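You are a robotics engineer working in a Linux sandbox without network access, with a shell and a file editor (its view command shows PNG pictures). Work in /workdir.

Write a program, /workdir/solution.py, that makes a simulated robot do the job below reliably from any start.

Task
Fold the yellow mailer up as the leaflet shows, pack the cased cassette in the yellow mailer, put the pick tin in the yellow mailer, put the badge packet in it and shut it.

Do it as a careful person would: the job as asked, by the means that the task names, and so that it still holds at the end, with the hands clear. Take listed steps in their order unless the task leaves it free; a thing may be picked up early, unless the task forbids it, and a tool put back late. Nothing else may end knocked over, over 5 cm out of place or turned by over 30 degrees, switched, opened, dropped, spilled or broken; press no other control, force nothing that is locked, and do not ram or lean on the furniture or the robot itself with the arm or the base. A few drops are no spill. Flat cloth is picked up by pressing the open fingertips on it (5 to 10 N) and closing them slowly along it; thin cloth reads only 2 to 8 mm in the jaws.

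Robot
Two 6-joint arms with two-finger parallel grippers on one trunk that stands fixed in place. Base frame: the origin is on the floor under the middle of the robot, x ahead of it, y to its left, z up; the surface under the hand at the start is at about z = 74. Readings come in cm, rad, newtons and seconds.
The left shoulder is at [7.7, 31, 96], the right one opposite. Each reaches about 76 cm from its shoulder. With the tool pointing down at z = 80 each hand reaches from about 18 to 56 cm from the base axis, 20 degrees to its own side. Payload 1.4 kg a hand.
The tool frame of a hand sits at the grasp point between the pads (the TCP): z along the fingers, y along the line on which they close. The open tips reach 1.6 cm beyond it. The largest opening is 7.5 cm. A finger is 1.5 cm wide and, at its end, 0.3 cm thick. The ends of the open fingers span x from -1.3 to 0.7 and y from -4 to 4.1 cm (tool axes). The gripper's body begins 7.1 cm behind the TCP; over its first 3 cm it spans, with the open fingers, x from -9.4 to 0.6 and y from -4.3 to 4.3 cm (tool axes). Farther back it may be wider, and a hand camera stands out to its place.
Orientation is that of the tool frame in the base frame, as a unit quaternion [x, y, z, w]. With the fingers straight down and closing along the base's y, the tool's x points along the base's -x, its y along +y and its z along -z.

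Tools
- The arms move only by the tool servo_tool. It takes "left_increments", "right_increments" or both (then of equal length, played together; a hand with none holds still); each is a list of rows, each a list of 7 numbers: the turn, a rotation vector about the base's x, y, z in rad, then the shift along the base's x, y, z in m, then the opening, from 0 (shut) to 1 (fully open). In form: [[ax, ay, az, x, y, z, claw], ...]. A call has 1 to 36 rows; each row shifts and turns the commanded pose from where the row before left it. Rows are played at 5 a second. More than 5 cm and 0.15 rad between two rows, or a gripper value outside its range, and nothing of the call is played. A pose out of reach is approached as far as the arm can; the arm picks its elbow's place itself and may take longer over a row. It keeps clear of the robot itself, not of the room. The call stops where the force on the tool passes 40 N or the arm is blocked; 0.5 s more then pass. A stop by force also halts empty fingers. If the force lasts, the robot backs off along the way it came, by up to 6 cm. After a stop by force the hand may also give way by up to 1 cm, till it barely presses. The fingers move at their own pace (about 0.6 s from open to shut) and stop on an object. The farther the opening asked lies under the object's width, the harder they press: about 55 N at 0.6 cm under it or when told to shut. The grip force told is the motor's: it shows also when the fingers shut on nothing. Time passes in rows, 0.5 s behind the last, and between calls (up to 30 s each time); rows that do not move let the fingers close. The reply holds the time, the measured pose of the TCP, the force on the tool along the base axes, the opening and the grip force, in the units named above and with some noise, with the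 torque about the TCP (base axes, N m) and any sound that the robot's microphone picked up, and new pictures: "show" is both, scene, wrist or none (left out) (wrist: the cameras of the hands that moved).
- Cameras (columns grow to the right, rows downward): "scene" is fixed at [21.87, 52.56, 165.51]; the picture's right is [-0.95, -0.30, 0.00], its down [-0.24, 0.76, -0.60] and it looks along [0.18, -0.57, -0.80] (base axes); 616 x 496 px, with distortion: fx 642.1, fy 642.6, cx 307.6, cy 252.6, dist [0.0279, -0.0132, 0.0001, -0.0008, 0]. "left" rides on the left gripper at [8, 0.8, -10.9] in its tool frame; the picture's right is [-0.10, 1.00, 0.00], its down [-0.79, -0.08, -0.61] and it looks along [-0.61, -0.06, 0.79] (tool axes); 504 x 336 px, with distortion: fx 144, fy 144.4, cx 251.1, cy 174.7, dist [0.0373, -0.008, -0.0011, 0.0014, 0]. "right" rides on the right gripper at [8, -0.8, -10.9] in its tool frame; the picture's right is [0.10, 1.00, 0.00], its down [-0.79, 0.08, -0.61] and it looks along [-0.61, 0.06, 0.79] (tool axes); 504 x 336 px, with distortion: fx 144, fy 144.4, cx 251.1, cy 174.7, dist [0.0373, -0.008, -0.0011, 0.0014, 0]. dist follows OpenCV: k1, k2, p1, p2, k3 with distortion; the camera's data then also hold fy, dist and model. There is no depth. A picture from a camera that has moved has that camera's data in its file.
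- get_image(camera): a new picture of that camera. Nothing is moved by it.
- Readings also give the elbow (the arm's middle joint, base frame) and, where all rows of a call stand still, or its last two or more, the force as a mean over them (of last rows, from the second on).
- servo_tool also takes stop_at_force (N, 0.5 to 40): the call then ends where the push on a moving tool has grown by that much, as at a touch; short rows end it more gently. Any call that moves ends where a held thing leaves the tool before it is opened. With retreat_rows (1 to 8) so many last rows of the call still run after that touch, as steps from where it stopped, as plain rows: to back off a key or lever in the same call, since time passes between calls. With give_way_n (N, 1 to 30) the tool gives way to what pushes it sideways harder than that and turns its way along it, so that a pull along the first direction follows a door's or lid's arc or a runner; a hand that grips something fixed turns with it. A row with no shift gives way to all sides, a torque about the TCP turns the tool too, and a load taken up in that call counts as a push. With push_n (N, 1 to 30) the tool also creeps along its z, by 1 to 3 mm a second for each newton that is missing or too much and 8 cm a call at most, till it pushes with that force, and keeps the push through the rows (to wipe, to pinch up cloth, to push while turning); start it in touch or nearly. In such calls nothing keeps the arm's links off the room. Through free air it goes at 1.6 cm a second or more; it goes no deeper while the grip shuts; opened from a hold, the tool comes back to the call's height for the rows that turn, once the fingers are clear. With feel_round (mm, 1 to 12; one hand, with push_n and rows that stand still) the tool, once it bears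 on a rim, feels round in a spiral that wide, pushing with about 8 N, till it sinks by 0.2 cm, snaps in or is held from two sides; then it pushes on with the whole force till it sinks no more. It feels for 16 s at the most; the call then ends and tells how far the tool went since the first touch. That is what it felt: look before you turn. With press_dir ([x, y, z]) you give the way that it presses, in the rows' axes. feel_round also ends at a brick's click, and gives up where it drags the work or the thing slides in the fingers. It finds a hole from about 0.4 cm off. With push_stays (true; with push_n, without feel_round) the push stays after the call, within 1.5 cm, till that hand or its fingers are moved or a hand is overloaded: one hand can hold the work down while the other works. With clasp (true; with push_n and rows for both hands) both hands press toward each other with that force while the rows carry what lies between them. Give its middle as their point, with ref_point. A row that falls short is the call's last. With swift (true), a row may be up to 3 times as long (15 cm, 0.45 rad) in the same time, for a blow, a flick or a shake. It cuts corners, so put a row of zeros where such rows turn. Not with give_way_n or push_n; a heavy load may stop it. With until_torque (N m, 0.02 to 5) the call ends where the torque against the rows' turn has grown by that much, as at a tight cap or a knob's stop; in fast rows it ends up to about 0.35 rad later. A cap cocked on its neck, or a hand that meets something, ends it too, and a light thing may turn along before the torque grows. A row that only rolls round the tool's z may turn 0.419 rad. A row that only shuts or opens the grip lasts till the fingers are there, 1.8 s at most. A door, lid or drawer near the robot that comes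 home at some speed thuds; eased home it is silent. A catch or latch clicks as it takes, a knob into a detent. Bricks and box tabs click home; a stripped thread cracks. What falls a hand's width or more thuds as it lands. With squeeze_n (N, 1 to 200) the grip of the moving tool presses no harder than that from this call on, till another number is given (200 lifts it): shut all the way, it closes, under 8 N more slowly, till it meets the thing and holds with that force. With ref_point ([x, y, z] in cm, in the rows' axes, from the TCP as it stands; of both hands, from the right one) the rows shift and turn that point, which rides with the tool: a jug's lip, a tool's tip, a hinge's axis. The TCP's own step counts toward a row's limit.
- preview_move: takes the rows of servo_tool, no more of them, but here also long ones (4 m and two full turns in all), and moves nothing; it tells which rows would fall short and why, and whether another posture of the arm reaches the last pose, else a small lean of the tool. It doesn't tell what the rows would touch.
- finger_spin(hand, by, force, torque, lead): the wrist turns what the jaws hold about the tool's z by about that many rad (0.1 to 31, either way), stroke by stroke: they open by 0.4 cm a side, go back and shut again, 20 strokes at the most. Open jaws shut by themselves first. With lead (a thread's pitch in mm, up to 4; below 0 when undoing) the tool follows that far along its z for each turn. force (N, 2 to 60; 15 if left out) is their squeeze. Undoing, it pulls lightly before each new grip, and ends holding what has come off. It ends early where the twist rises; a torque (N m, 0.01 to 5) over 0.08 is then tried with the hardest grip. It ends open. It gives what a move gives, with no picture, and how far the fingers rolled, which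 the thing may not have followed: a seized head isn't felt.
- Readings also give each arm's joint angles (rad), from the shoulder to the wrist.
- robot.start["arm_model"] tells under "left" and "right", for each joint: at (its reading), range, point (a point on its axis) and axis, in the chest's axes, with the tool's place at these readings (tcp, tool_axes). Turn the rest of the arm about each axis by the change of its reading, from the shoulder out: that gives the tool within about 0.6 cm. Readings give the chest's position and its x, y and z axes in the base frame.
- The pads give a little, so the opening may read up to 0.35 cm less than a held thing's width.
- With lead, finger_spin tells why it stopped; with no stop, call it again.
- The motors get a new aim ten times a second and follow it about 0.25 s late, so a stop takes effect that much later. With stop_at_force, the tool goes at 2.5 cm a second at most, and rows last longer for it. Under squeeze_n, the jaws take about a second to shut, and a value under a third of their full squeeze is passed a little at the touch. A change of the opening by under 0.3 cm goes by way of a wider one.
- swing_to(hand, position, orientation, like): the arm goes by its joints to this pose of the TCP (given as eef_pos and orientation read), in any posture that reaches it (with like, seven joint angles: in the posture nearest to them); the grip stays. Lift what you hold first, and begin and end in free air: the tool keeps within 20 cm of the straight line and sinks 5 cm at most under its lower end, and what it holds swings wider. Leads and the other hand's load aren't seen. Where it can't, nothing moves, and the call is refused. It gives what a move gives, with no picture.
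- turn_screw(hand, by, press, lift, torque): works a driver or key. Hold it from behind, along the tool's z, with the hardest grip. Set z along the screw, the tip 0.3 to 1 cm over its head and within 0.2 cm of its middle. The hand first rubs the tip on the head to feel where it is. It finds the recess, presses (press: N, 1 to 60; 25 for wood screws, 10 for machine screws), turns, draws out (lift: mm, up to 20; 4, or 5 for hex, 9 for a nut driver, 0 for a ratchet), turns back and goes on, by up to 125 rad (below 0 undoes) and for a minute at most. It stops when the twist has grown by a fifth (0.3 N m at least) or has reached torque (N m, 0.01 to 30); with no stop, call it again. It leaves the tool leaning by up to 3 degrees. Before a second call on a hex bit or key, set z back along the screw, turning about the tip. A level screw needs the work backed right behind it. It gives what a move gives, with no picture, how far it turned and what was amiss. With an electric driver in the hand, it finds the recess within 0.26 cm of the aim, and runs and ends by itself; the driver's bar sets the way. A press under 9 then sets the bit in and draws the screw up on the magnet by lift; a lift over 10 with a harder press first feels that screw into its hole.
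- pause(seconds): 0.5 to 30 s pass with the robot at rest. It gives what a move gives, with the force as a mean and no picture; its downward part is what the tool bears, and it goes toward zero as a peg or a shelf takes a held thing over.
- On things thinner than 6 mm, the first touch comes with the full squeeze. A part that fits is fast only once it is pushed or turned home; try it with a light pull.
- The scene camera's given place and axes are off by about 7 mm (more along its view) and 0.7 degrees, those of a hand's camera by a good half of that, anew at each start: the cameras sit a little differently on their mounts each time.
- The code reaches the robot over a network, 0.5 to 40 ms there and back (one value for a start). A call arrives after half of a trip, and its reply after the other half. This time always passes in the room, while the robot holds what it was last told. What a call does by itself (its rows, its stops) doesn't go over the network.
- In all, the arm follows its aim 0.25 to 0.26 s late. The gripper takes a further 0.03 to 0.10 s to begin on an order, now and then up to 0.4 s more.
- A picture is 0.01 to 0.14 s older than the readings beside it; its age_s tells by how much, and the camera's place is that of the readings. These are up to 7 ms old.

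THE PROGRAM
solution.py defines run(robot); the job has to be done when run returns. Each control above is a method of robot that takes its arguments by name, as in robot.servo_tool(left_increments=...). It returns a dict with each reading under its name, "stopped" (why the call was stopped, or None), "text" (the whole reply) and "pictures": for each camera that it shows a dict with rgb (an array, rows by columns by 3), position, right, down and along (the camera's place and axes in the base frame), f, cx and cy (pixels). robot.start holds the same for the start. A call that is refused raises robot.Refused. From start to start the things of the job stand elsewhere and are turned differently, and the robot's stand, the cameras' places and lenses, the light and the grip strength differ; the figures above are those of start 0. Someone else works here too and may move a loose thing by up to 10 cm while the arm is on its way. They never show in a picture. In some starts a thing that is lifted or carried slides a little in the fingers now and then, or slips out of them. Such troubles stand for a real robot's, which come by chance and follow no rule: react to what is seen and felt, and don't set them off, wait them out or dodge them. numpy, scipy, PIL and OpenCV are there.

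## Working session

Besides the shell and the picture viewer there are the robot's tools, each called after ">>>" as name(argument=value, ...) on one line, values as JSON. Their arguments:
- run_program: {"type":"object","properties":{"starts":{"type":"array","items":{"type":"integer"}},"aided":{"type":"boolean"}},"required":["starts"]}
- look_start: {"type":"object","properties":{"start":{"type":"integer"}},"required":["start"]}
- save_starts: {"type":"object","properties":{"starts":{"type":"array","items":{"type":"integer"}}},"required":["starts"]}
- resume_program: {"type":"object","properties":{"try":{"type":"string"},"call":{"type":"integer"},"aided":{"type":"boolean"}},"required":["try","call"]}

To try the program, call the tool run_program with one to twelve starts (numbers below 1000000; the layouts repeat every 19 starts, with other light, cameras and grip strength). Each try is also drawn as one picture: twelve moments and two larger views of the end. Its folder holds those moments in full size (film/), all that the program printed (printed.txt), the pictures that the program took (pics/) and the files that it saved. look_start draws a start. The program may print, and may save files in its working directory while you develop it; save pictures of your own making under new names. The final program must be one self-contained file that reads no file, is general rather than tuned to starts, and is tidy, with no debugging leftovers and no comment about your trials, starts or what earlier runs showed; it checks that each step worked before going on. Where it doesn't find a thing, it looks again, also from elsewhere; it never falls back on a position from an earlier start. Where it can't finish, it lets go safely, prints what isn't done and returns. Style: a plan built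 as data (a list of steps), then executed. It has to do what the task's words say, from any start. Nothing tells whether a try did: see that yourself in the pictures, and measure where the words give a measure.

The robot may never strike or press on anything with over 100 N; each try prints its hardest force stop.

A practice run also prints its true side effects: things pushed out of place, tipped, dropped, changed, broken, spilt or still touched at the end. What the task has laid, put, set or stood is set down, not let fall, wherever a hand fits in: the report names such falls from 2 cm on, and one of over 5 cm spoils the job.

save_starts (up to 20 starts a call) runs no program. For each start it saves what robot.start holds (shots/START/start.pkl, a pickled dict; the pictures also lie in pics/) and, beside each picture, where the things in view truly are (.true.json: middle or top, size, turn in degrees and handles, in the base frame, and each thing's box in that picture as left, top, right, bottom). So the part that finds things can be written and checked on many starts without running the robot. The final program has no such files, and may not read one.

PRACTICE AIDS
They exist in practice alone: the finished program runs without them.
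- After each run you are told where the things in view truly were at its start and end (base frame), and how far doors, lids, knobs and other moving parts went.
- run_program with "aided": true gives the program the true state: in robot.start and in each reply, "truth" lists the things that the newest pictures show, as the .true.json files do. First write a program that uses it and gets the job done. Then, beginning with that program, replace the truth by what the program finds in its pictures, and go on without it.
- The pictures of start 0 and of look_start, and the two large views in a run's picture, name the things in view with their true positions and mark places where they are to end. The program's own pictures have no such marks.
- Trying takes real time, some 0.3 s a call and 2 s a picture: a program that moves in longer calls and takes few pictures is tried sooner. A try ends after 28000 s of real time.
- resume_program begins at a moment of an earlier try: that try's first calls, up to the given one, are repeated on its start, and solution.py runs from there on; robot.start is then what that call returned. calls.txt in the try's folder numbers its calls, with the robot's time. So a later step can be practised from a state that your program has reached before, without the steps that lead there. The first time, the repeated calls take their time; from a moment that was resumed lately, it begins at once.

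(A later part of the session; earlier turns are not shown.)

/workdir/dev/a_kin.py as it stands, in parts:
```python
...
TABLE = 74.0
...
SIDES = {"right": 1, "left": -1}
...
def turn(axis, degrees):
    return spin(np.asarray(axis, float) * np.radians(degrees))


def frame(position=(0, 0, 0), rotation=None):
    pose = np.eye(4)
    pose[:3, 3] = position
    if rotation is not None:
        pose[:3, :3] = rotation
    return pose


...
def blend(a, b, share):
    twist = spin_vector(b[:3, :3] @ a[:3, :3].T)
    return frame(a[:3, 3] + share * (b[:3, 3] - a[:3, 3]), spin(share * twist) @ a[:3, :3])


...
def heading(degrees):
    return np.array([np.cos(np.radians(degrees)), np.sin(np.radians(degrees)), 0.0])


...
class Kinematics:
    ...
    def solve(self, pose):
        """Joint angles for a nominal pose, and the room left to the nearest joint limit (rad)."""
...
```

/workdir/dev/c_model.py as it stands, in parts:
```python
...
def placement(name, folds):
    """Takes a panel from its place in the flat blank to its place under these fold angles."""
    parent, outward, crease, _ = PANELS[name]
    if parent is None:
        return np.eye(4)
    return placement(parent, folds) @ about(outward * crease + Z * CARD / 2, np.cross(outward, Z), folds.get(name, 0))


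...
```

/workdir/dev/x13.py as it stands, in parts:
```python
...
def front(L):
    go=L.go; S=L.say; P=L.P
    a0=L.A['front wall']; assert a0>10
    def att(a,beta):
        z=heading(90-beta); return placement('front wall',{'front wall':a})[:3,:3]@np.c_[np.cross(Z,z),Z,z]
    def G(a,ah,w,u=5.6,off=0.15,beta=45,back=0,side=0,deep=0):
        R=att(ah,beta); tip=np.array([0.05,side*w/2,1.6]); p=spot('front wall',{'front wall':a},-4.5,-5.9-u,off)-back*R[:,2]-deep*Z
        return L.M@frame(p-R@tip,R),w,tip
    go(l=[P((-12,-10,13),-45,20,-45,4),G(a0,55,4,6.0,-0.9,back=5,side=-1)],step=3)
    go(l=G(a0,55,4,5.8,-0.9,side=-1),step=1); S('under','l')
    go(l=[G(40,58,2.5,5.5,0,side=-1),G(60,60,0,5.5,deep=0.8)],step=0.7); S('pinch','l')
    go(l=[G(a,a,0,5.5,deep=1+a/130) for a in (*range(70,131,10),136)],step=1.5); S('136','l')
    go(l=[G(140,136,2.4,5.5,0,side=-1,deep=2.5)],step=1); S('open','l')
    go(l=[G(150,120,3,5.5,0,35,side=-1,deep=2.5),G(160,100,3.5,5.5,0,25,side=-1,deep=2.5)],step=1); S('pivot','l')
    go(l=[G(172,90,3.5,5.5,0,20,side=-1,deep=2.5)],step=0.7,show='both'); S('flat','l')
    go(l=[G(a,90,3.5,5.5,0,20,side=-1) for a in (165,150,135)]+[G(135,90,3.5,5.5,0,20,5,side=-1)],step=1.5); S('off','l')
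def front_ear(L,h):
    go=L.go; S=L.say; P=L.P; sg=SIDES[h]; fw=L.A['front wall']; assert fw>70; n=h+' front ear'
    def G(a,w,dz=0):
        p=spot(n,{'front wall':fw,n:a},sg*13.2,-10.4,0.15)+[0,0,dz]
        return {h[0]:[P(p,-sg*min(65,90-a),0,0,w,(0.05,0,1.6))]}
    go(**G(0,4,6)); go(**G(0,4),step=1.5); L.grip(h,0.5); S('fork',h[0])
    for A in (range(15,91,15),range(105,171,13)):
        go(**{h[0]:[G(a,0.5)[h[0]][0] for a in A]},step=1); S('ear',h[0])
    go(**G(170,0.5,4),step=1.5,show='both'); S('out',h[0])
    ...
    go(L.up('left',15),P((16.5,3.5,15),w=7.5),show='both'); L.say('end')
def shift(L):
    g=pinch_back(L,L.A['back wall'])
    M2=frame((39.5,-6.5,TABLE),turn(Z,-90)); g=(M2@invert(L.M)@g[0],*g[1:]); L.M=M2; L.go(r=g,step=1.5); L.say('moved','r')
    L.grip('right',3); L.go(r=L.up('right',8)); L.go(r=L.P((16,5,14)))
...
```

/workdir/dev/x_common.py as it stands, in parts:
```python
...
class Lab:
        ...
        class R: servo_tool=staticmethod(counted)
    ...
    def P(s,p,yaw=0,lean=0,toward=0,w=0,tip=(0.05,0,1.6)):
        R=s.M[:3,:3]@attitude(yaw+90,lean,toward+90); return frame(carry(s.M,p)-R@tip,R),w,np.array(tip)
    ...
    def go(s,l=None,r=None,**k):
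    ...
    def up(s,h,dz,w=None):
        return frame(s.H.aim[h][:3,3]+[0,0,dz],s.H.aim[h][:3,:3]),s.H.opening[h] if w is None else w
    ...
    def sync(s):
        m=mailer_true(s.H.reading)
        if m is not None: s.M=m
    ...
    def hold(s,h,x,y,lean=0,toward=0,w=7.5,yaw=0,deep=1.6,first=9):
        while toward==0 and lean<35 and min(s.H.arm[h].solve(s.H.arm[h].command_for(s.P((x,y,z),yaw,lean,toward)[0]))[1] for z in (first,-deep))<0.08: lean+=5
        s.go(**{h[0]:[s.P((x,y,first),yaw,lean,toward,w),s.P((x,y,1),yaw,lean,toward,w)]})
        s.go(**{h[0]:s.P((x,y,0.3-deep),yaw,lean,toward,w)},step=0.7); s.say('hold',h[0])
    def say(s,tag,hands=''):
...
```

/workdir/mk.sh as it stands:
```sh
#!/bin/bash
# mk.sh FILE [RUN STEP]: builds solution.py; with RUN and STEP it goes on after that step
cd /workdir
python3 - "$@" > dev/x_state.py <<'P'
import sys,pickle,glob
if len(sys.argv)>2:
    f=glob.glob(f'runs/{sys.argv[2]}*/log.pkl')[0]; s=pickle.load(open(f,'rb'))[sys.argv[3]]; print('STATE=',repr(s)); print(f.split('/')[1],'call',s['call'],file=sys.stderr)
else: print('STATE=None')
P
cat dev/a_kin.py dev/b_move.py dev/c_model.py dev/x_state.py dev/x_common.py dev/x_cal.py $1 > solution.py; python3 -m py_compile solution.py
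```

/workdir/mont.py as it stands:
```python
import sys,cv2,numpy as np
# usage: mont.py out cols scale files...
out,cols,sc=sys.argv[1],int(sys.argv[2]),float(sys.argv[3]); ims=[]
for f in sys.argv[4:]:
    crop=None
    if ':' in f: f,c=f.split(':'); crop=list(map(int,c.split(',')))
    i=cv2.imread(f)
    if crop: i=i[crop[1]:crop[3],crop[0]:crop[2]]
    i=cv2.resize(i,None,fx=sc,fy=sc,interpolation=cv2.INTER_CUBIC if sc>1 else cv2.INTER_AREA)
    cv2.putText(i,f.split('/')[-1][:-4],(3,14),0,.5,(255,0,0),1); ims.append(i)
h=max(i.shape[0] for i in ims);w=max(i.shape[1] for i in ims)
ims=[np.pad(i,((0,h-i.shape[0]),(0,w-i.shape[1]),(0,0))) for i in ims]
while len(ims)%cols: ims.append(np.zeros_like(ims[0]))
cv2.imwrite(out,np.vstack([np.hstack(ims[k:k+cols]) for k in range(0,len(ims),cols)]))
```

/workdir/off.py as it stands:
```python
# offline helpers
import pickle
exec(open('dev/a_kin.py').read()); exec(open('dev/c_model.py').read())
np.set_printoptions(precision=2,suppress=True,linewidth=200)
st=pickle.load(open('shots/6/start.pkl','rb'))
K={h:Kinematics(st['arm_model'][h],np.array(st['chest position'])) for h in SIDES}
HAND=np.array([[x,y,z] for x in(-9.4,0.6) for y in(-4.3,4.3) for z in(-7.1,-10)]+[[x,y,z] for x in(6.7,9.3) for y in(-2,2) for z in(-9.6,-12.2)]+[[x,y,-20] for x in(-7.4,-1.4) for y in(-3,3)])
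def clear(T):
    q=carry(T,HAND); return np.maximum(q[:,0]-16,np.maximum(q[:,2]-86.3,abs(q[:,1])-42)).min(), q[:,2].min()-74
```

>>> resume_program(try="027_start6", call=54, aided=true)

```text
start 6: the program ran to its end; ended at 98 s after 4 calls; force stops 0; side effects: mailer front is still touched; picture: runs/028_start6/film.png
truly, at the start (base frame, cm): yellow mailer middle [32.6, -3.9, 74.1], turned -103.0 degrees; cased cassette middle [50.3, -36.3, 77.4], turned -44.0 degrees; yellow mailer inside top [33.0, -3.9, 74.3], turned -103.0 degrees; pick tin middle [27.3, 22.3, 74.8], turned -118.0 degrees; badge packet middle [37.1, 27.4, 74.8], turned -1.0 degrees; yellow mailer right outer wall middle [29.5, -16.5, 74.1], turned to -0.0 degrees (shut 90.0, open 0.0); yellow mailer right wall top middle [28.6, -20.4, 74.1], turned to 0.0 degrees (shut 90.0, open 0.0); yellow mailer right back ear middle [39.0, -17.4, 74.1], turned to 0.0 degrees (shut 90.0, open 0.0); yellow mailer right front ear middle [20.7, -13.0, 74.1], turned to -0.0 degrees (shut 90.0, open 0.0); yellow mailer left front ear middle [26.1, 9.7, 74.1], turned to -0.0 degrees (shut 90.0, open 0.0); yellow mailer left wall top middle [36.5, 12.7, 74.1], turned to 0.0 degrees (shut 90.0, open 0.0); yellow mailer right inner wall middle [27.7, -24.2, 74.1], turned to 0.0 degrees (shut 90.0, open 0.0); yellow mailer left outer wall middle [35.6, 8.8, 74.1], turned to -0.0 degrees (shut 90.0, open 0.0); yellow mailer back wall middle [41.9, -6.1, 74.1], turned to -0.0 degrees (shut 90.0, open 0.0); yellow mailer left inner wall middle [37.4, 16.5, 74.1], turned to 0.0 degrees (shut 90.0, open 0.0); yellow mailer front wall middle [23.3, -1.6, 74.1], turned to -0.0 degrees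 (shut 90.0, open 0.0)
truly, at the end (base frame, cm): yellow mailer middle [41.0, -7.4, 74.2], turned -91.0 degrees; cased cassette middle [50.3, -36.3, 77.4], turned -44.0 degrees; yellow mailer inside top [41.4, -7.4, 74.3], turned -91.0 degrees; pick tin middle [27.3, 22.3, 74.8], turned -118.0 degrees; badge packet middle [37.1, 27.4, 74.8], turned -1.0 degrees; yellow mailer front wall middle [37.6, -7.3, 76.7], turned to 134.4 degrees (shut 90.0, open 0.0); yellow mailer left front ear middle [37.7, 4.3, 76.7], turned to -0.5 degrees (shut 90.0, open 0.0); yellow mailer left outer wall middle [41.2, 5.6, 74.2], turned to 0.3 degrees (shut 90.0, open 0.0); yellow mailer left back ear middle [48.9, 1.7, 78.1], turned to 86.5 degrees (shut 90.0, open 0.0); yellow mailer back wall middle [50.1, -7.5, 75.9], turned to 28.3 degrees (shut 90.0, open 0.0); yellow mailer left wall top middle [41.2, 9.6, 74.2], turned to 0.1 degrees (shut 90.0, open 0.0); yellow mailer right back ear middle [48.6, -16.5, 78.2], turned to 89.6 degrees (shut 90.0, open 0.0); yellow mailer right front ear middle [37.4, -18.9, 76.7], turned to -0.1 degrees (shut 90.0, open 0.0); yellow mailer right wall top middle [40.8, -24.3, 74.2], turned to 0.0 degrees (shut 90.0, open 0.0); yellow mailer right outer wall middle [40.8, -20.3, 74.2], turned to -0.0 degrees (shut 90.0, open 0.0); yellow mailer left inner wall middle [41.3, 13.6, 74.2], turned to 0.1 degrees (shut 90.0, open 0.0)
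truly, parts that move: yellow mailer right outer wall turns from 90 (shut) to 0 (open) degrees: -0 at the start, -0.1 to 0.1 on the way, -0 at the end; yellow mailer right wall top turns from 90 (shut) to 0 (open) degrees: 0 at the start, 0 to 0 on the way, 0 at the end; yellow mailer right back ear turns from 90 (shut) to 0 (open) degrees: 0 at the start, 0 to 172 on the way, 89.6 at the end; yellow mailer right front ear turns from 90 (shut) to 0 (open) degrees: -0 at the start, -0.1 to 0.1 on the way, -0.1 at the end; yellow mailer left front ear turns from 90 (shut) to 0 (open) degrees: -0 at the start, -0.5 to 1.6 on the way, -0.5 at the end; yellow mailer left wall top turns from 90 (shut) to 0 (open) degrees: 0 at the start, 0 to 0.2 on the way, 0.1 at the end; yellow mailer right inner wall turns from 90 (shut) to 0 (open) degrees: 0 at the start, 0 to 0 on the way, -0 at the end; yellow mailer left outer wall turns from 90 (shut) to 0 (open) degrees: -0 at the start, -0.3 to 3.1 on the way, 0.3 at the end
# front
under[56] l(-4.7,-11.7,1.2 F-3,-3,4 w4.0) M0.0,0.2,-1,t0
pinch[57] l(-4.1,-8.1,4.8 F-2,-4,2 w0.3) fw55 M0.5,0.7,0,t2
136[58] l(-4.5,-2.3,2.7 F-1,-5,4 w0.3) fw134 lfe-0 M0.9,1.6,-1,t0
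TABLE left 74.0
FAIL Trouble('the left hand cannot reach [40. -1. 76.] (array([ 0.46,  1.55,  0.39,  1.59,  0.55, -0.96]), np.float64(-0.05702284462877483))') [('run', 467), ('steps', 389), ('front', 441)]
```

```bash
cd /workdir; sed -i "s/(\*range(70,131,10),136)\],step=1.5); S('136','l')/(*range(70,121,10),132)],step=1.5); S('132','l')/; s/G(140,136,2.4,5.5,0,side=-1,deep=2.5)/G(138,126,2.4,5.5,0,side=-1,deep=2.5)/; s/G(150,120,3,5.5,0,35/G(150,114,3,5.5,0,35/" dev/x13.py; ./mk.sh dev/x13.py 027 shift
```

```text
027_start6 call 54
```

>>> resume_program(try="027_start6", call=54, aided=true)

```text
start 6: the program ran to its end; ended at 107 s after 10 calls; force stops 0; side effects: mailer right inner is still touched; picture: runs/029_start6/film.png
truly, at the start (base frame, cm): yellow mailer middle [32.6, -3.9, 74.1], turned -103.0 degrees; cased cassette middle [50.3, -36.3, 77.4], turned -44.0 degrees; yellow mailer inside top [33.0, -3.9, 74.3], turned -103.0 degrees; pick tin middle [27.3, 22.3, 74.8], turned -118.0 degrees; badge packet middle [37.1, 27.4, 74.8], turned -1.0 degrees; yellow mailer right outer wall middle [29.5, -16.5, 74.1], turned to -0.0 degrees (shut 90.0, open 0.0); yellow mailer right wall top middle [28.6, -20.4, 74.1], turned to 0.0 degrees (shut 90.0, open 0.0); yellow mailer right back ear middle [39.0, -17.4, 74.1], turned to 0.0 degrees (shut 90.0, open 0.0); yellow mailer right front ear middle [20.7, -13.0, 74.1], turned to -0.0 degrees (shut 90.0, open 0.0); yellow mailer left front ear middle [26.1, 9.7, 74.1], turned to -0.0 degrees (shut 90.0, open 0.0); yellow mailer left wall top middle [36.5, 12.7, 74.1], turned to 0.0 degrees (shut 90.0, open 0.0); yellow mailer right inner wall middle [27.7, -24.2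, 74.1], turned to 0.0 degrees (shut 90.0, open 0.0); yellow mailer left outer wall middle [35.6, 8.8, 74.1], turned to -0.0 degrees (shut 90.0, open 0.0); yellow mailer back wall middle [41.9, -6.1, 74.1], turned to -0.0 degrees (shut 90.0, open 0.0); yellow mailer left inner wall middle [37.4, 16.5, 74.1], turned to 0.0 degrees (shut 90.0, open 0.0); yellow mailer front wall middle [23.3, -1.6, 74.1], turned to -0.0 degrees (shut 90.0, open 0.0)
truly, at the end (base frame, cm): yellow mailer middle [44.0, -7.2, 74.2], turned -97.0 degrees; cased cassette middle [50.4, -36.4, 77.4], turned -44.0 degrees; yellow mailer inside top [44.4, -7.3, 74.3], turned -97.0 degrees; pick tin middle [27.3, 22.3, 74.8], turned -118.0 degrees; badge packet middle [37.1, 27.4, 74.8], turned -1.0 degrees; yellow mailer right wall top middle [42.1, -24.1, 74.1], turned to -0.0 degrees (shut 90.0, open 0.0); yellow mailer right outer wall middle [42.5, -20.1, 74.1], turned to -0.0 degrees (shut 90.0, open 0.0); yellow mailer right inner wall middle [41.6, -28.0, 74.1], turned to 0.0 degrees (shut 90.0, open 0.0); yellow mailer left front ear middle [38.1, 5.2, 77.4], turned to -0.0 degrees (shut 90.0, open 0.0); yellow mailer right back ear middle [50.5, -17.0, 78.2], turned to 89.5 degrees (shut 90.0, open 0.0); yellow mailer front wall middle [36.8, -6.4, 77.5], turned to 67.3 degrees (shut 90.0, open 0.0); yellow mailer right front ear middle [35.5, -18.0, 77.4], turned to 0.1 degrees (shut 90.0, open 0.0); yellow mailer left outer wall middle [45.5, 5.7, 74.2], turned to 0.0 degrees (shut 90.0, open 0.0); yellow mailer left back ear middle [52.5, 1.0, 78.2], turned to 86.5 degrees (shut 90.0, open 0.0); yellow mailer left wall top middle [45.9, 9.7, 74.2], turned to 0.1 degrees (shut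 90.0, open 0.0); yellow mailer right lid wing middle [59.7, -20.0, 80.8], turned to 0.1 degrees (shut 90.0, open 0.0)
truly, parts that move: yellow mailer right outer wall turns from 90 (shut) to 0 (open) degrees: -0 at the start, -0.1 to 0.2 on the way, -0 at the end; yellow mailer right wall top turns from 90 (shut) to 0 (open) degrees: 0 at the start, 0 to 0.1 on the way, -0 at the end; yellow mailer right back ear turns from 90 (shut) to 0 (open) degrees: 0 at the start, 0 to 89.8 on the way, 89.5 at the end; yellow mailer right front ear turns from 90 (shut) to 0 (open) degrees: -0 at the start, -0 to 0.1 on the way, 0.1 at the end; yellow mailer left front ear turns from 90 (shut) to 0 (open) degrees: -0 at the start, -0 to 1.1 on the way, -0 at the end; yellow mailer left wall top turns from 90 (shut) to 0 (open) degrees: 0 at the start, 0 to 0.1 on the way, 0.1 at the end; yellow mailer right inner wall turns from 90 (shut) to 0 (open) degrees: 0 at the start, 0 to 0.1 on the way, 0 at the end; yellow mailer left outer wall turns from 90 (shut) to 0 (open) degrees: -0 at the start, -0 to 0.7 on the way, 0 at the end
# front
under[56] l(-4.6,-11.8,1.2 F-3,-2,3 w4.0) M0.0,0.2,-1,t0
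pinch[57] l(-4.2,-8.2,4.6 F-1,-3,-2 w0.3) fw56 M0.4,0.3,0,t2
132[58] l(-4.3,-2.5,3.3 F2,9,2 w0.3) fw131 M0.7,1.0,-1,t0
open[59] l(-4.1,-2.6,2.4 F-0,-1,1 w2.4) fw126 bw27 M0.8,1.8,-2,t0
pivot[60] l(-4.2,-2.3,1.2 F-0,-2,5 w3.4) fw100 bw29 M1.1,3.5,-4,t0
flat[61] l(-4.1,-2.0,0.5 F-4,-6,8 w3.4) fw91 M1.2,3.9,-4,t0
off[62] l(-6.1,-2.5,8.3 F-1,-5,-0 w3.5) fw68 M0.8,4.6,-7,t0
# fears
hold[64] r(16.3,3.6,0.4 F1,-4,8 w7.5)
FAIL AssertionError() [('run', 467), ('steps', 389), ('front_ears', 457)]
```

```bash
cd /workdir; cat > t7.py <<'E'
from off import *
def room(xc,yc,yaw,beta,a,dz):
    M=frame((xc,yc,74),turn(Z,yaw))
    z=heading(90-beta); R=np.c_[np.cross(Z,z),Z,z]
    G=frame(np.array([-4.5,-11.4,0.15])-R@[0.05,0,1.6],R)
    T=M@placement('front wall',{'front wall':a})@G; c=clear(T); T[2,3]-=dz
    return np.degrees(K['left'].solve(T)[1]),c
for beta in (45,50,55):
  for yaw in (-100,-90,-80,-70):
    o=[]
    for xc in (34,37,40):
      for yc in (-8,-2,4):
        amax=max([a for a in range(100,170,2) if all(room(xc,yc,yaw,beta,b,1.5)[0]>5 for b in range(100,a+1,10)) and room(xc,yc,yaw,beta,a,1.5)[0]>5]+[0])
        amin=min([a for a in range(40,90,2) if room(xc,yc,yaw,beta,a,3)[0]>5 and room(xc,yc,yaw,beta,a,3)[1][0]>2.5]+[99])
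        o.append(f"{amin}-{amax}")
      o.append('|')
    print(beta,yaw,' '.join(o))
E
python3 t7.py
```

```text
45 -100 66-138 66-138 66-136 | 58-132 58-132 58-132 | 48-126 48-128 48-126 |
45 -90 66-152 66-150 68-146 | 62-146 62-144 62-140 | 54-138 54-138 54-136 |
45 -80 76-166 76-162 76-156 | 64-160 64-156 64-152 | 58-152 58-152 58-148 |
45 -70 84-168 84-168 84-166 | 68-168 68-168 68-164 | 58-168 58-166 58-160 |
50 -100 66-142 66-140 66-138 | 58-136 58-134 58-132 | 46-130 48-130 48-128 |
50 -90 66-156 66-152 70-148 | 62-150 62-148 62-144 | 54-142 54-142 54-138 |
50 -80 76-168 76-166 76-160 | 64-168 64-162 64-156 | 58-160 58-156 58-150 |
50 -70 84-168 84-168 84-168 | 68-168 68-168 68-168 | 58-168 58-168 58-164 |
55 -100 66-146 66-142 66-138 | 58-140 58-138 58-134 | 48-134 50-132 48-128 |
55 -90 66-162 66-156 72-150 | 62-156 62-152 62-146 | 54-148 54-146 56-140 |
55 -80 76-168 76-168 76-164 | 66-166 66-166 66-158 | 60-166 60-162 60-154 |
55 -70 86-168 86-168 86-168 | 68-168 68-168 68-168 | 60-168 60-166 62-168 |
```

```bash
cd /workdir; python3 - <<'E'
s=open('/workdir/dev/x13.py').read()
a=s.index("    go(l=[G(a,a,0,5.5,deep=1+a/130)"); b=s.index("def front_ear(")
s=s[:a]+'''    M0=L.M; M1=frame((37.5,M0[1,3],TABLE),turn(Z,-81)); path=[]
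    for a in range(70,151,10): L.M=blend(M0,M1,min(1,(a-60)/60)); path.append(G(a,a,0,5.5,deep=1+a/200))
    go(l=path,step=1.5); S('150','l')
    go(l=[G(153,140,1.8,5.5,0,side=-1,deep=2.0)],step=1); S('open','l')
    go(l=[G(158,122,3,5.5,0,38,side=-1,deep=2.2),G(165,103,3.5,5.5,0,28,side=-1,deep=2.4)],step=1); S('pivot','l')
    go(l=[G(172,90,3.5,5.5,0,20,side=-1,deep=2.5)],step=0.7,show='both'); S('flat','l')
    go(l=[G(a,90,3.5,5.5,0,20,side=-1) for a in (165,150,135)]+[G(135,90,3.5,5.5,0,20,5,side=-1)],step=1.5); S('off','l')
'''+s[b:]
open('/workdir/dev/x13.py','w').write(s)
E
./mk.sh dev/x13.py 027 shift
```

```text
027_start6 call 54
```

>>> resume_program(try="027_start6", call=54, aided=true)

```text
start 6: the program ran to its end; ended at 108 s after 10 calls; force stops 0; side effects: mailer right inner is still touched; picture: runs/030_start6/film.png
truly, at the start (base frame, cm): yellow mailer middle [32.6, -3.9, 74.1], turned -103.0 degrees; cased cassette middle [50.3, -36.3, 77.4], turned -44.0 degrees; yellow mailer inside top [33.0, -3.9, 74.3], turned -103.0 degrees; pick tin middle [27.3, 22.3, 74.8], turned -118.0 degrees; badge packet middle [37.1, 27.4, 74.8], turned -1.0 degrees; yellow mailer right outer wall middle [29.5, -16.5, 74.1], turned to -0.0 degrees (shut 90.0, open 0.0); yellow mailer right wall top middle [28.6, -20.4, 74.1], turned to 0.0 degrees (shut 90.0, open 0.0); yellow mailer right back ear middle [39.0, -17.4, 74.1], turned to 0.0 degrees (shut 90.0, open 0.0); yellow mailer right front ear middle [20.7, -13.0, 74.1], turned to -0.0 degrees (shut 90.0, open 0.0); yellow mailer left front ear middle [26.1, 9.7, 74.1], turned to -0.0 degrees (shut 90.0, open 0.0); yellow mailer left wall top middle [36.5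, 12.7, 74.1], turned to 0.0 degrees (shut 90.0, open 0.0); yellow mailer right inner wall middle [27.7, -24.2, 74.1], turned to 0.0 degrees (shut 90.0, open 0.0); yellow mailer left outer wall middle [35.6, 8.8, 74.1], turned to -0.0 degrees (shut 90.0, open 0.0); yellow mailer back wall middle [41.9, -6.1, 74.1], turned to -0.0 degrees (shut 90.0, open 0.0); yellow mailer left inner wall middle [37.4, 16.5, 74.1], turned to 0.0 degrees (shut 90.0, open 0.0); yellow mailer front wall middle [23.3, -1.6, 74.1], turned to -0.0 degrees (shut 90.0, open 0.0)
truly, at the end (base frame, cm): yellow mailer middle [42.2, -6.5, 74.2], turned -88.0 degrees; cased cassette middle [50.3, -36.3, 77.4], turned -44.0 degrees; yellow mailer inside top [42.6, -6.5, 74.3], turned -88.0 degrees; pick tin middle [27.3, 22.3, 74.8], turned -118.0 degrees; badge packet middle [37.1, 27.4, 74.8], turned -1.0 degrees; yellow mailer right wall top middle [42.7, -23.5, 74.1], turned to -0.0 degrees (shut 90.0, open 0.0); yellow mailer right outer wall middle [42.6, -19.5, 74.1], turned to -0.0 degrees (shut 90.0, open 0.0); yellow mailer right inner wall middle [42.8, -27.4, 74.1], turned to 0.0 degrees (shut 90.0, open 0.0); yellow mailer left front ear middle [34.7, 4.9, 77.4], turned to -1.1 degrees (shut 90.0, open 0.0); yellow mailer right back ear middle [50.1, -15.3, 78.2], turned to 89.5 degrees (shut 90.0, open 0.0); yellow mailer front wall middle [35.0, -6.7, 77.5], turned to 69.7 degrees (shut 90.0, open 0.0); yellow mailer right front ear middle [35.4, -18.4, 77.4], turned to -1.0 degrees (shut 90.0, open 0.0); yellow mailer left outer wall middle [41.8, 6.5, 74.2], turned to 0.0 degrees (shut 90.0, open 0.0); yellow mailer left back ear middle [49.5, 2.8, 78.2], turned to 89.0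 degrees (shut 90.0, open 0.0); yellow mailer right lid wing middle [59.8, -16.9, 80.5], turned to 0.1 degrees (shut 90.0, open 0.0); yellow mailer left wall top middle [41.7, 10.5, 74.2], turned to 0.1 degrees (shut 90.0, open 0.0)
truly, parts that move: yellow mailer right outer wall turns from 90 (shut) to 0 (open) degrees: -0 at the start, -1.2 to 0.1 on the way, -0 at the end; yellow mailer right wall top turns from 90 (shut) to 0 (open) degrees: 0 at the start, -0.1 to 0 on the way, -0 at the end; yellow mailer right back ear turns from 90 (shut) to 0 (open) degrees: 0 at the start, 0 to 89.8 on the way, 89.5 at the end; yellow mailer right front ear turns from 90 (shut) to 0 (open) degrees: -0 at the start, -2.6 to 0.1 on the way, -1 at the end; yellow mailer left front ear turns from 90 (shut) to 0 (open) degrees: -0 at the start, -3.3 to 1.1 on the way, -1.1 at the end; yellow mailer left wall top turns from 90 (shut) to 0 (open) degrees: 0 at the start, 0 to 0.1 on the way, 0.1 at the end; yellow mailer right inner wall turns from 90 (shut) to 0 (open) degrees: 0 at the start, -0.1 to 0 on the way, 0 at the end; yellow mailer left outer wall turns from 90 (shut) to 0 (open) degrees: -0 at the start, -0 to 2.3 on the way, 0 at the end
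# front
under[56] l(-4.7,-11.8,1.1 F-2,-1,2 w4.0) M0.0,0.2,-1,t0
pinch[57] l(-4.2,-8.2,4.7 F-1,-2,1 w0.3) fw56 M0.4,0.5,-1,t2
TABLE left 74.1
150[58] l(-3.9,-1.0,4.6 F-2,-4,10 w0.3) fw137 lfe-3 low2 bw26 rfe-3 M1.2,1.1,-2,t12
TABLE left 73.4
LAG left 4.4
open[59] l(-3.4,-1.7,5.2 F-2,-5,10 w1.7) fw122 lfe-1 low1 M1.2,1.5,-3,t0
pivot[60] l(-3.4,-2.2,1.5 F-1,-2,8 w3.6) fw109 lbe89 bw23 rfe-1 M1.3,2.7,-5,t0
flat[61] l(-3.3,-2.3,0.6 F3,1,4 w3.6) fw99 M1.4,3.0,-5,t0
off[62] l(-6.2,-2.4,8.4 F1,1,-2 w3.5) fw70 M0.8,4.6,-7,t2
# fears
hold[64] r(16.3,3.5,0.4 F0,-3,8 w7.5)
FAIL AssertionError() [('run', 469), ('steps', 389), ('front_ears', 459)]
```

```bash
cd /workdir; python3 - <<'E'
s=open('/workdir/dev/x13.py').read()
a=s.index("    M0=L.M; M1="); b=s.index("def front_ear(")
s=s[:a]+'''    go(l=[G(a,a,0,5.5,deep=0.6+a/150) for a in (*range(70,121,10),126)],step=1.5); S('126','l'); L.sync()
    L.hold('right',5.3,3.4,w=4,deep=3.6,first=12)
    go(l=[G(134,120,2.4,5.5,0,side=-1,deep=1.0)],step=1); S('open','l')
    go(l=[G(148,108,3,5.5,0,42,side=-1,deep=1.2),G(162,96,3.5,5.5,0,38,side=-1,deep=1.5)],step=1); S('pivot','l')
    go(l=[G(172,90,3.5,5.5,0,35,side=-1,deep=2.2)],step=0.7,show='both'); S('flat','l')
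    go(l=[G(a,90,3.5,5.5,0,35,side=-1) for a in (165,150,135,120)]+[G(110,90,3.5,5.5,0,35,5,side=-1)],step=1.5); S('off','l')
    go(r=L.up('right',13))
'''+s[b:]
open('/workdir/dev/x13.py','w').write(s)
E
./mk.sh dev/x13.py 027 shift
```

```text
027_start6 call 54
```

>>> resume_program(try="027_start6", call=54, aided=true)

```text
start 6: the program ran to its end; ended at 125 s after 19 calls; force stops 0; side effects: mailer left front ear is still touched; mailer right back ear is still touched; picture: runs/031_start6/film.png
truly, at the start (base frame, cm): yellow mailer middle [32.6, -3.9, 74.1], turned -103.0 degrees; cased cassette middle [50.3, -36.3, 77.4], turned -44.0 degrees; yellow mailer inside top [33.0, -3.9, 74.3], turned -103.0 degrees; pick tin middle [27.3, 22.3, 74.8], turned -118.0 degrees; badge packet middle [37.1, 27.4, 74.8], turned -1.0 degrees; yellow mailer right outer wall middle [29.5, -16.5, 74.1], turned to -0.0 degrees (shut 90.0, open 0.0); yellow mailer right wall top middle [28.6, -20.4, 74.1], turned to 0.0 degrees (shut 90.0, open 0.0); yellow mailer right back ear middle [39.0, -17.4, 74.1], turned to 0.0 degrees (shut 90.0, open 0.0); yellow mailer right front ear middle [20.7, -13.0, 74.1], turned to -0.0 degrees (shut 90.0, open 0.0); yellow mailer left front ear middle [26.1, 9.7, 74.1], turned to -0.0 degrees (shut 90.0, open 0.0); yellow mailer left wall top middle [36.5, 12.7, 74.1], turned to 0.0 degrees (shut 90.0, open 0.0); yellow mailer right inner wall middle [27.7, -24.2, 74.1], turned to 0.0 degrees (shut 90.0, open 0.0); yellow mailer left outer wall middle [35.6, 8.8, 74.1], turned to -0.0 degrees (shut 90.0, open 0.0); yellow mailer back wall middle [41.9, -6.1, 74.1], turned to -0.0 degrees (shut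 90.0, open 0.0); yellow mailer left inner wall middle [37.4, 16.5, 74.1], turned to 0.0 degrees (shut 90.0, open 0.0); yellow mailer front wall middle [23.3, -1.6, 74.1], turned to -0.0 degrees (shut 90.0, open 0.0)
truly, at the end (base frame, cm): yellow mailer middle [37.5, -6.8, 75.9], turned -101.0 degrees; cased cassette middle [50.3, -36.3, 77.4], turned -44.0 degrees; yellow mailer inside top [38.0, -6.9, 75.9], turned -101.0 degrees; pick tin middle [27.3, 22.3, 74.8], turned -118.0 degrees; badge packet middle [37.1, 27.4, 74.8], turned -1.0 degrees; yellow mailer left front ear middle [34.4, 0.5, 81.0], turned to 154.7 degrees (shut 90.0, open 0.0); yellow mailer front wall middle [32.0, -5.7, 81.1], turned to 73.6 degrees (shut 90.0, open 0.0); yellow mailer right back ear middle [43.9, -17.4, 77.7], turned to 88.8 degrees (shut 90.0, open 0.0); yellow mailer right wall top middle [34.2, -23.5, 75.8], turned to -0.2 degrees (shut 90.0, open 0.0); yellow mailer right outer wall middle [35.0, -19.6, 75.8], turned to 0.0 degrees (shut 90.0, open 0.0); yellow mailer right lid wing middle [53.3, -21.2, 77.4], turned to 0.1 degrees (shut 90.0, open 0.0); yellow mailer right inner wall middle [33.4, -27.3, 75.8], turned to 0.2 degrees (shut 90.0, open 0.0); yellow mailer left outer wall middle [40.1, 5.9, 75.9], turned to 0.2 degrees (shut 90.0, open 0.0); yellow mailer left back ear middle [47.5, 0.5, 77.7], turned to 87.1 degrees (shut 90.0, open 0.0); yellow mailer left wall top middle [40.9, 9.8, 75.9], turned to 0.1 degrees (shut 90.0, open 0.0); yellow mailer back wall middle [46.6, -8.6, 75.2], turned to 31.4 degrees (shut 90.0, open 0.0)
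truly, parts that move: yellow mailer right outer wall turns from 90 (shut) to 0 (open) degrees: -0 at the start, -0.2 to -0 on the way, 0 at the end; yellow mailer right wall top turns from 90 (shut) to 0 (open) degrees: 0 at the start, -0.2 to 0 on the way, -0.2 at the end; yellow mailer right back ear turns from 90 (shut) to 0 (open) degrees: 0 at the start, 0 to 89.8 on the way, 88.8 at the end; yellow mailer right front ear turns from 90 (shut) to 0 (open) degrees: -0 at the start, -11.5 to 0.1 on the way, -0.8 at the end; yellow mailer left front ear turns from 90 (shut) to 0 (open) degrees: -0 at the start, -11.5 to 158.9 on the way, 154.7 at the end; yellow mailer left wall top turns from 90 (shut) to 0 (open) degrees: 0 at the start, 0 to 0.1 on the way, 0.1 at the end; yellow mailer right inner wall turns from 90 (shut) to 0 (open) degrees: 0 at the start, 0 to 0.2 on the way, 0.2 at the end; yellow mailer left outer wall turns from 90 (shut) to 0 (open) degrees: -0 at the start, -0 to 0.7 on the way, 0.2 at the end
# front
under[56] l(-4.7,-11.8,1.1 F-2,-1,2 w4.0) M0.0,0.2,-1,t0
pinch[57] l(-4.2,-8.2,4.7 F-1,-2,1 w0.3) fw56 M0.4,0.5,-1,t2
126[58] l(-4.1,-2.2,4.5 F-0,-4,4 w0.3) fw124 M0.5,0.9,-1,t1
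hold[60] r(5.0,3.3,0.2 F4,-7,15 w4.0) rbe77
open[61] l(-4.6,-3.4,3.9 F-2,-7,2 w2.5)
pivot[62] l(-4.2,-3.2,2.8 F-5,-8,9 w3.5) fw137 lfe-4 bw26 rfe-4
LAG left 4.3
flat[63] l(-3.8,-3.3,2.4 F-4,-3,14 w3.6) fw141 lfe-12 rfe-12
off[64] l(-7.0,-4.4,9.4 F2,4,-3 w3.5) lfe-1 fw78 rfe-1 M-0.2,0.4,-2,t0
# fears
hold[67] r(16.4,3.6,0.4 F0,-1,10 w7.5)
fork[70] l(-12.5,-5.6,5.1 F0,2,-0 w0.5) lfe17 fw83 M0.5,-0.4,0,t1 STOP stopped in row 1 (left hand): the held thing left the tool; 
ear[71] l(-9.2,-2.6,5.5 F5,7,-1 w0.5) lfe78 rbe81 M0.8,-1.0,-3,t3
ear[72] l(-4.9,-6.1,4.8 F6,6,2 w0.5) lfe159 fw85 rbe86 M0.5,-1.7,-6,t0
out[73] l(-5.3,-6.4,8.0 F4,4,-1 w0.5) lfe155 fw74 rbe89 bw31 M0.3,-3.2,-8,t16
FAIL Trouble('the left hand cannot reach [44.  8. 88.] (array([0.5 , 1.07, 0.61, 1.54, 1.58, 0.17]), np.float64(-0.005256074150931989))') [('run', 469), ('steps', 389), ('front_ears', 460)]
```

```bash
cd /workdir; python3 - <<'E'
s=open('/workdir/dev/x13.py').read()
a=s.index("    go(l=[G(134,120"); b=s.index("def shift(")
s=s[:a]+'''    go(l=[G(140,120,2.4,6.2,0,side=-1)],step=1); S('open','l')
    go(l=[G(152,108,3.6,6.4,0,38,side=-1),G(166,96,4.5,6.4,0,30,side=-1)],step=1); S('pivot','l')
    go(l=[G(180,90,4.5,6.4,0,25,side=-1)],step=0.7); S('flat','l')
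    go(l=[G(180,90,4.5,6.4,0,25,side=-1,deep=2)],step=0.7,show='both'); S('flat','l')
    go(l=[G(a,90,4.5,6.2,0,25,side=-1) for a in (165,150,135,120)]+[G(110,90,4.5,6.2,0,25,5,side=-1)],step=1.5); S('off','l')
def front_ear(L,h):
    go=L.go; S=L.say; P=L.P; sg=SIDES[h]; fw=L.A['front wall']; assert fw>70; n=h+' front ear'
    yw=-5.9-5.2/np.tan(np.radians(fw))
    def G(x,y,w,z=4.6,yaw=0):
        return P((sg*x,yw+y,z),-sg*(90-yaw),0,0,w,(-0.1,sg*(w/2+0.15),1.6))
    mv=lambda p,**k: go(**{h[0]:p},**k)
    mv([G(12.6,-1.6,5,11),G(12.6,-1.6,5)],step=2)
    mv([G(12.6,-0.3,5),G(12.4,1.4,5),G(11.4,2.8,5),G(9.8,3.4,4.5)],step=1); S('ear',h[0])
    mv([G(8,3.3,4),G(6.6,2.6,3.2)],step=1); S('ear',h[0])
    mv([G(6,1.6,2),G(5.6,0.5,0)],step=0.7); S('clamp',h[0])
    mv([G(6.2,2.2,2.6),G(8,3.3,4),G(10.5,3.3,4.5),G(10.5,3.3,4.5,11)],step=1.5,show='both'); S('out',h[0])
def front_ears(L):
    go=L.go; P=L.P
    front_ear(L,'left')
    go(P((-12,0,13),w=4),L.up('right',13)); go(r=P((14,-3,13),w=5)); L.sync(); L.hold('left',-5.3,3.4,w=4,deep=3.6,first=13); L.sync()
    front_ear(L,'right')
    go(L.up('left',15),P((16.5,3.5,15),w=7.5),show='both'); L.say('end')
'''+s[b:]
open('/workdir/dev/x13.py','w').write(s)
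E
./mk.sh dev/x13.py 027 shift
```

```text
027_start6 call 54
```

>>> resume_program(try="027_start6", call=54, aided=true)

```text
start 6: the program ran to its end; ended at 119 s after 14 calls; force stops 0; side effects: mailer is still touched; mailer front is still touched; picture: runs/032_start6/film.png
truly, at the start (base frame, cm): yellow mailer middle [32.6, -3.9, 74.1], turned -103.0 degrees; cased cassette middle [50.3, -36.3, 77.4], turned -44.0 degrees; yellow mailer inside top [33.0, -3.9, 74.3], turned -103.0 degrees; pick tin middle [27.3, 22.3, 74.8], turned -118.0 degrees; badge packet middle [37.1, 27.4, 74.8], turned -1.0 degrees; yellow mailer right outer wall middle [29.5, -16.5, 74.1], turned to -0.0 degrees (shut 90.0, open 0.0); yellow mailer right wall top middle [28.6, -20.4, 74.1], turned to 0.0 degrees (shut 90.0, open 0.0); yellow mailer right back ear middle [39.0, -17.4, 74.1], turned to 0.0 degrees (shut 90.0, open 0.0); yellow mailer right front ear middle [20.7, -13.0, 74.1], turned to -0.0 degrees (shut 90.0, open 0.0); yellow mailer left front ear middle [26.1, 9.7, 74.1], turned to -0.0 degrees (shut 90.0, open 0.0); yellow mailer left wall top middle [36.5, 12.7, 74.1], turned to 0.0 degrees (shut 90.0, open 0.0); yellow mailer right inner wall middle [27.7, -24.2, 74.1], turned to 0.0 degrees (shut 90.0, open 0.0); yellow mailer left outer wall middle [35.6, 8.8, 74.1], turned to -0.0 degrees (shut 90.0, open 0.0); yellow mailer back wall middle [41.9, -6.1, 74.1], turned to -0.0 degrees (shut 90.0, open 0.0); yellow mailer left inner wall middle [37.4, 16.5, 74.1], turned to 0.0 degrees (shut 90.0, open 0.0); yellow mailer front wall middle [23.3, -1.6, 74.1], turned to -0.0 degrees (shut 90.0, open 0.0)
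truly, at the end (base frame, cm): yellow mailer middle [41.5, -6.5, 74.1], turned -98.0 degrees; cased cassette middle [50.3, -36.3, 77.4], turned -44.0 degrees; yellow mailer inside top [41.9, -6.6, 74.3], turned -98.0 degrees; pick tin middle [27.3, 22.3, 74.8], turned -118.0 degrees; badge packet middle [37.1, 27.4, 74.8], turned -1.0 degrees; yellow mailer left front ear middle [38.1, 5.7, 77.6], turned to -0.9 degrees (shut 90.0, open 0.0); yellow mailer right back ear middle [48.0, -17.1, 78.0], turned to 78.0 degrees (shut 90.0, open 0.0); yellow mailer back wall middle [50.6, -7.8, 75.8], turned to 26.2 degrees (shut 90.0, open 0.0); yellow mailer front wall middle [36.6, -5.8, 77.7], turned to 104.2 degrees (shut 90.0, open 0.0); yellow mailer right outer wall middle [39.7, -19.4, 74.1], turned to 0.0 degrees (shut 90.0, open 0.0); yellow mailer left outer wall middle [43.4, 6.4, 74.2], turned to 0.0 degrees (shut 90.0, open 0.0); yellow mailer right front ear middle [34.6, -17.3, 77.6], turned to -5.7 degrees (shut 90.0, open 0.0); yellow mailer right wall top middle [39.1, -23.3, 74.2], turned to 0.0 degrees (shut 90.0, open 0.0); yellow mailer left wall top middle [43.9, 10.3, 74.2], turned to 0.1 degrees (shut 90.0, open 0.0); yellow mailer left back ear middle [50.6, 1.4, 78.1], turned to 86.8 degrees (shut 90.0, open 0.0); yellow mailer lid middle [59.0, -9.0, 79.7], turned to -1.8 degrees (shut 90.0, open 0.0)
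truly, parts that move: yellow mailer right outer wall turns from 90 (shut) to 0 (open) degrees: -0 at the start, -0 to -0 on the way, 0 at the end; yellow mailer right wall top turns from 90 (shut) to 0 (open) degrees: 0 at the start, 0 to 0 on the way, 0 at the end; yellow mailer right back ear turns from 90 (shut) to 0 (open) degrees: 0 at the start, 0 to 89.8 on the way, 78 at the end; yellow mailer right front ear turns from 90 (shut) to 0 (open) degrees: -0 at the start, -16.5 to 0.1 on the way, -5.7 at the end; yellow mailer left front ear turns from 90 (shut) to 0 (open) degrees: -0 at the start, -16.5 to 1.1 on the way, -0.9 at the end; yellow mailer left wall top turns from 90 (shut) to 0 (open) degrees: 0 at the start, 0 to 0.1 on the way, 0.1 at the end; yellow mailer right inner wall turns from 90 (shut) to 0 (open) degrees: 0 at the start, 0 to 0 on the way, 0 at the end; yellow mailer left outer wall turns from 90 (shut) to 0 (open) degrees: -0 at the start, -0 to 0.7 on the way, 0 at the end
# front
under[56] l(-4.7,-11.7,1.2 F-3,-3,4 w4.0) M0.0,0.2,-1,t0
pinch[57] l(-4.1,-8.1,4.8 F-1,-3,4 w0.3) fw54 M0.5,0.7,0,t2
126[58] l(-4.1,-2.1,4.6 F-2,-7,5 w0.3) fw124 M0.6,0.9,-1,t0
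hold[60] r(5.1,3.4,0.2 F3,-7,16 w4.0) rbe78
open[61] l(-4.6,-2.7,4.5 F-3,-8,2 w2.4) M-0.1,0.1,-1,t0
pivot[62] l(-4.5,-2.0,3.7 F-1,0,7 w4.6) fw137 lfe-4 bw25 rfe-4 M-0.1,0.2,-1,t0
flat[63] l(-4.4,-1.9,3.2 F-4,-5,10 w4.6) fw142 lfe-14 rfe-14 M-0.1,0.2,-1,t0
LAG left 5.1
flat[64] l(-3.3,-3.8,1.5 F-1,-5,12 w4.6) lfe-16 rfe-16 M-0.1,0.2,-1,t0
off[65] l(-6.3,-4.1,10.3 F2,2,-1 w4.5) fw80 lfe-6 rfe-6 M-0.5,1.2,-7,t0
# fears
ear[67] l(-10.3,-4.6,4.4 F-1,0,0 w4.4) lfe1 fw110
ear[68] l(-7.2,-5.1,4.5 F-2,-4,1 w3.2) fw104
FAIL Trouble('the left hand cannot reach [37.  1. 80.] (array([0.67, 0.72, 1.58, 0.93, 1.58, 2.07]), np.float64(-0.013765497044841535))') [('run', 470), ('steps', 389), ('front_ears', 460)]
```

```bash
cd /workdir; ls runs/032_start6/pics runs/032_start6/film; tail -22 runs/032_start6/calls.txt | cut -c1-160; python3 mont.py v/a.png 2 1.3 runs/032_start6/pics/*_scene.png runs/032_start6/pics/*_left.png runs/032_start6/film/11*
```

```text
runs/032_start6/film:
00_86s.png
01_93s.png
02_93s.png
03_99s.png
04_99s.png
05_104s.png
06_104s.png
07_105s.png
08_105s.png
09_115s.png
10_115s.png
11_119s.png

runs/032_start6/pics:
083_left.json
083_left.png
083_scene.json
083_scene.png
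47 80.2 s servo_tool
48 81.2 s servo_tool
49 82.5 s servo_tool
50 83.4 s servo_tool
51 84.4 s servo_tool
52 85.3 s servo_tool
53 86.2 s servo_tool
54 87.2 s servo_tool
55 90.8 s servo_tool
56 92.5 s servo_tool
57 93.9 s servo_tool
58 97.0 s servo_tool
59 98.8 s servo_tool
60 100.7 s servo_tool
61 102.0 s servo_tool
62 103.3 s servo_tool
63 104.3 s servo_tool
64 105.4 s servo_tool
65 108.8 s servo_tool
66 114.9 s servo_tool
67 117.6 s servo_tool
68 118.9 s servo_tool
```

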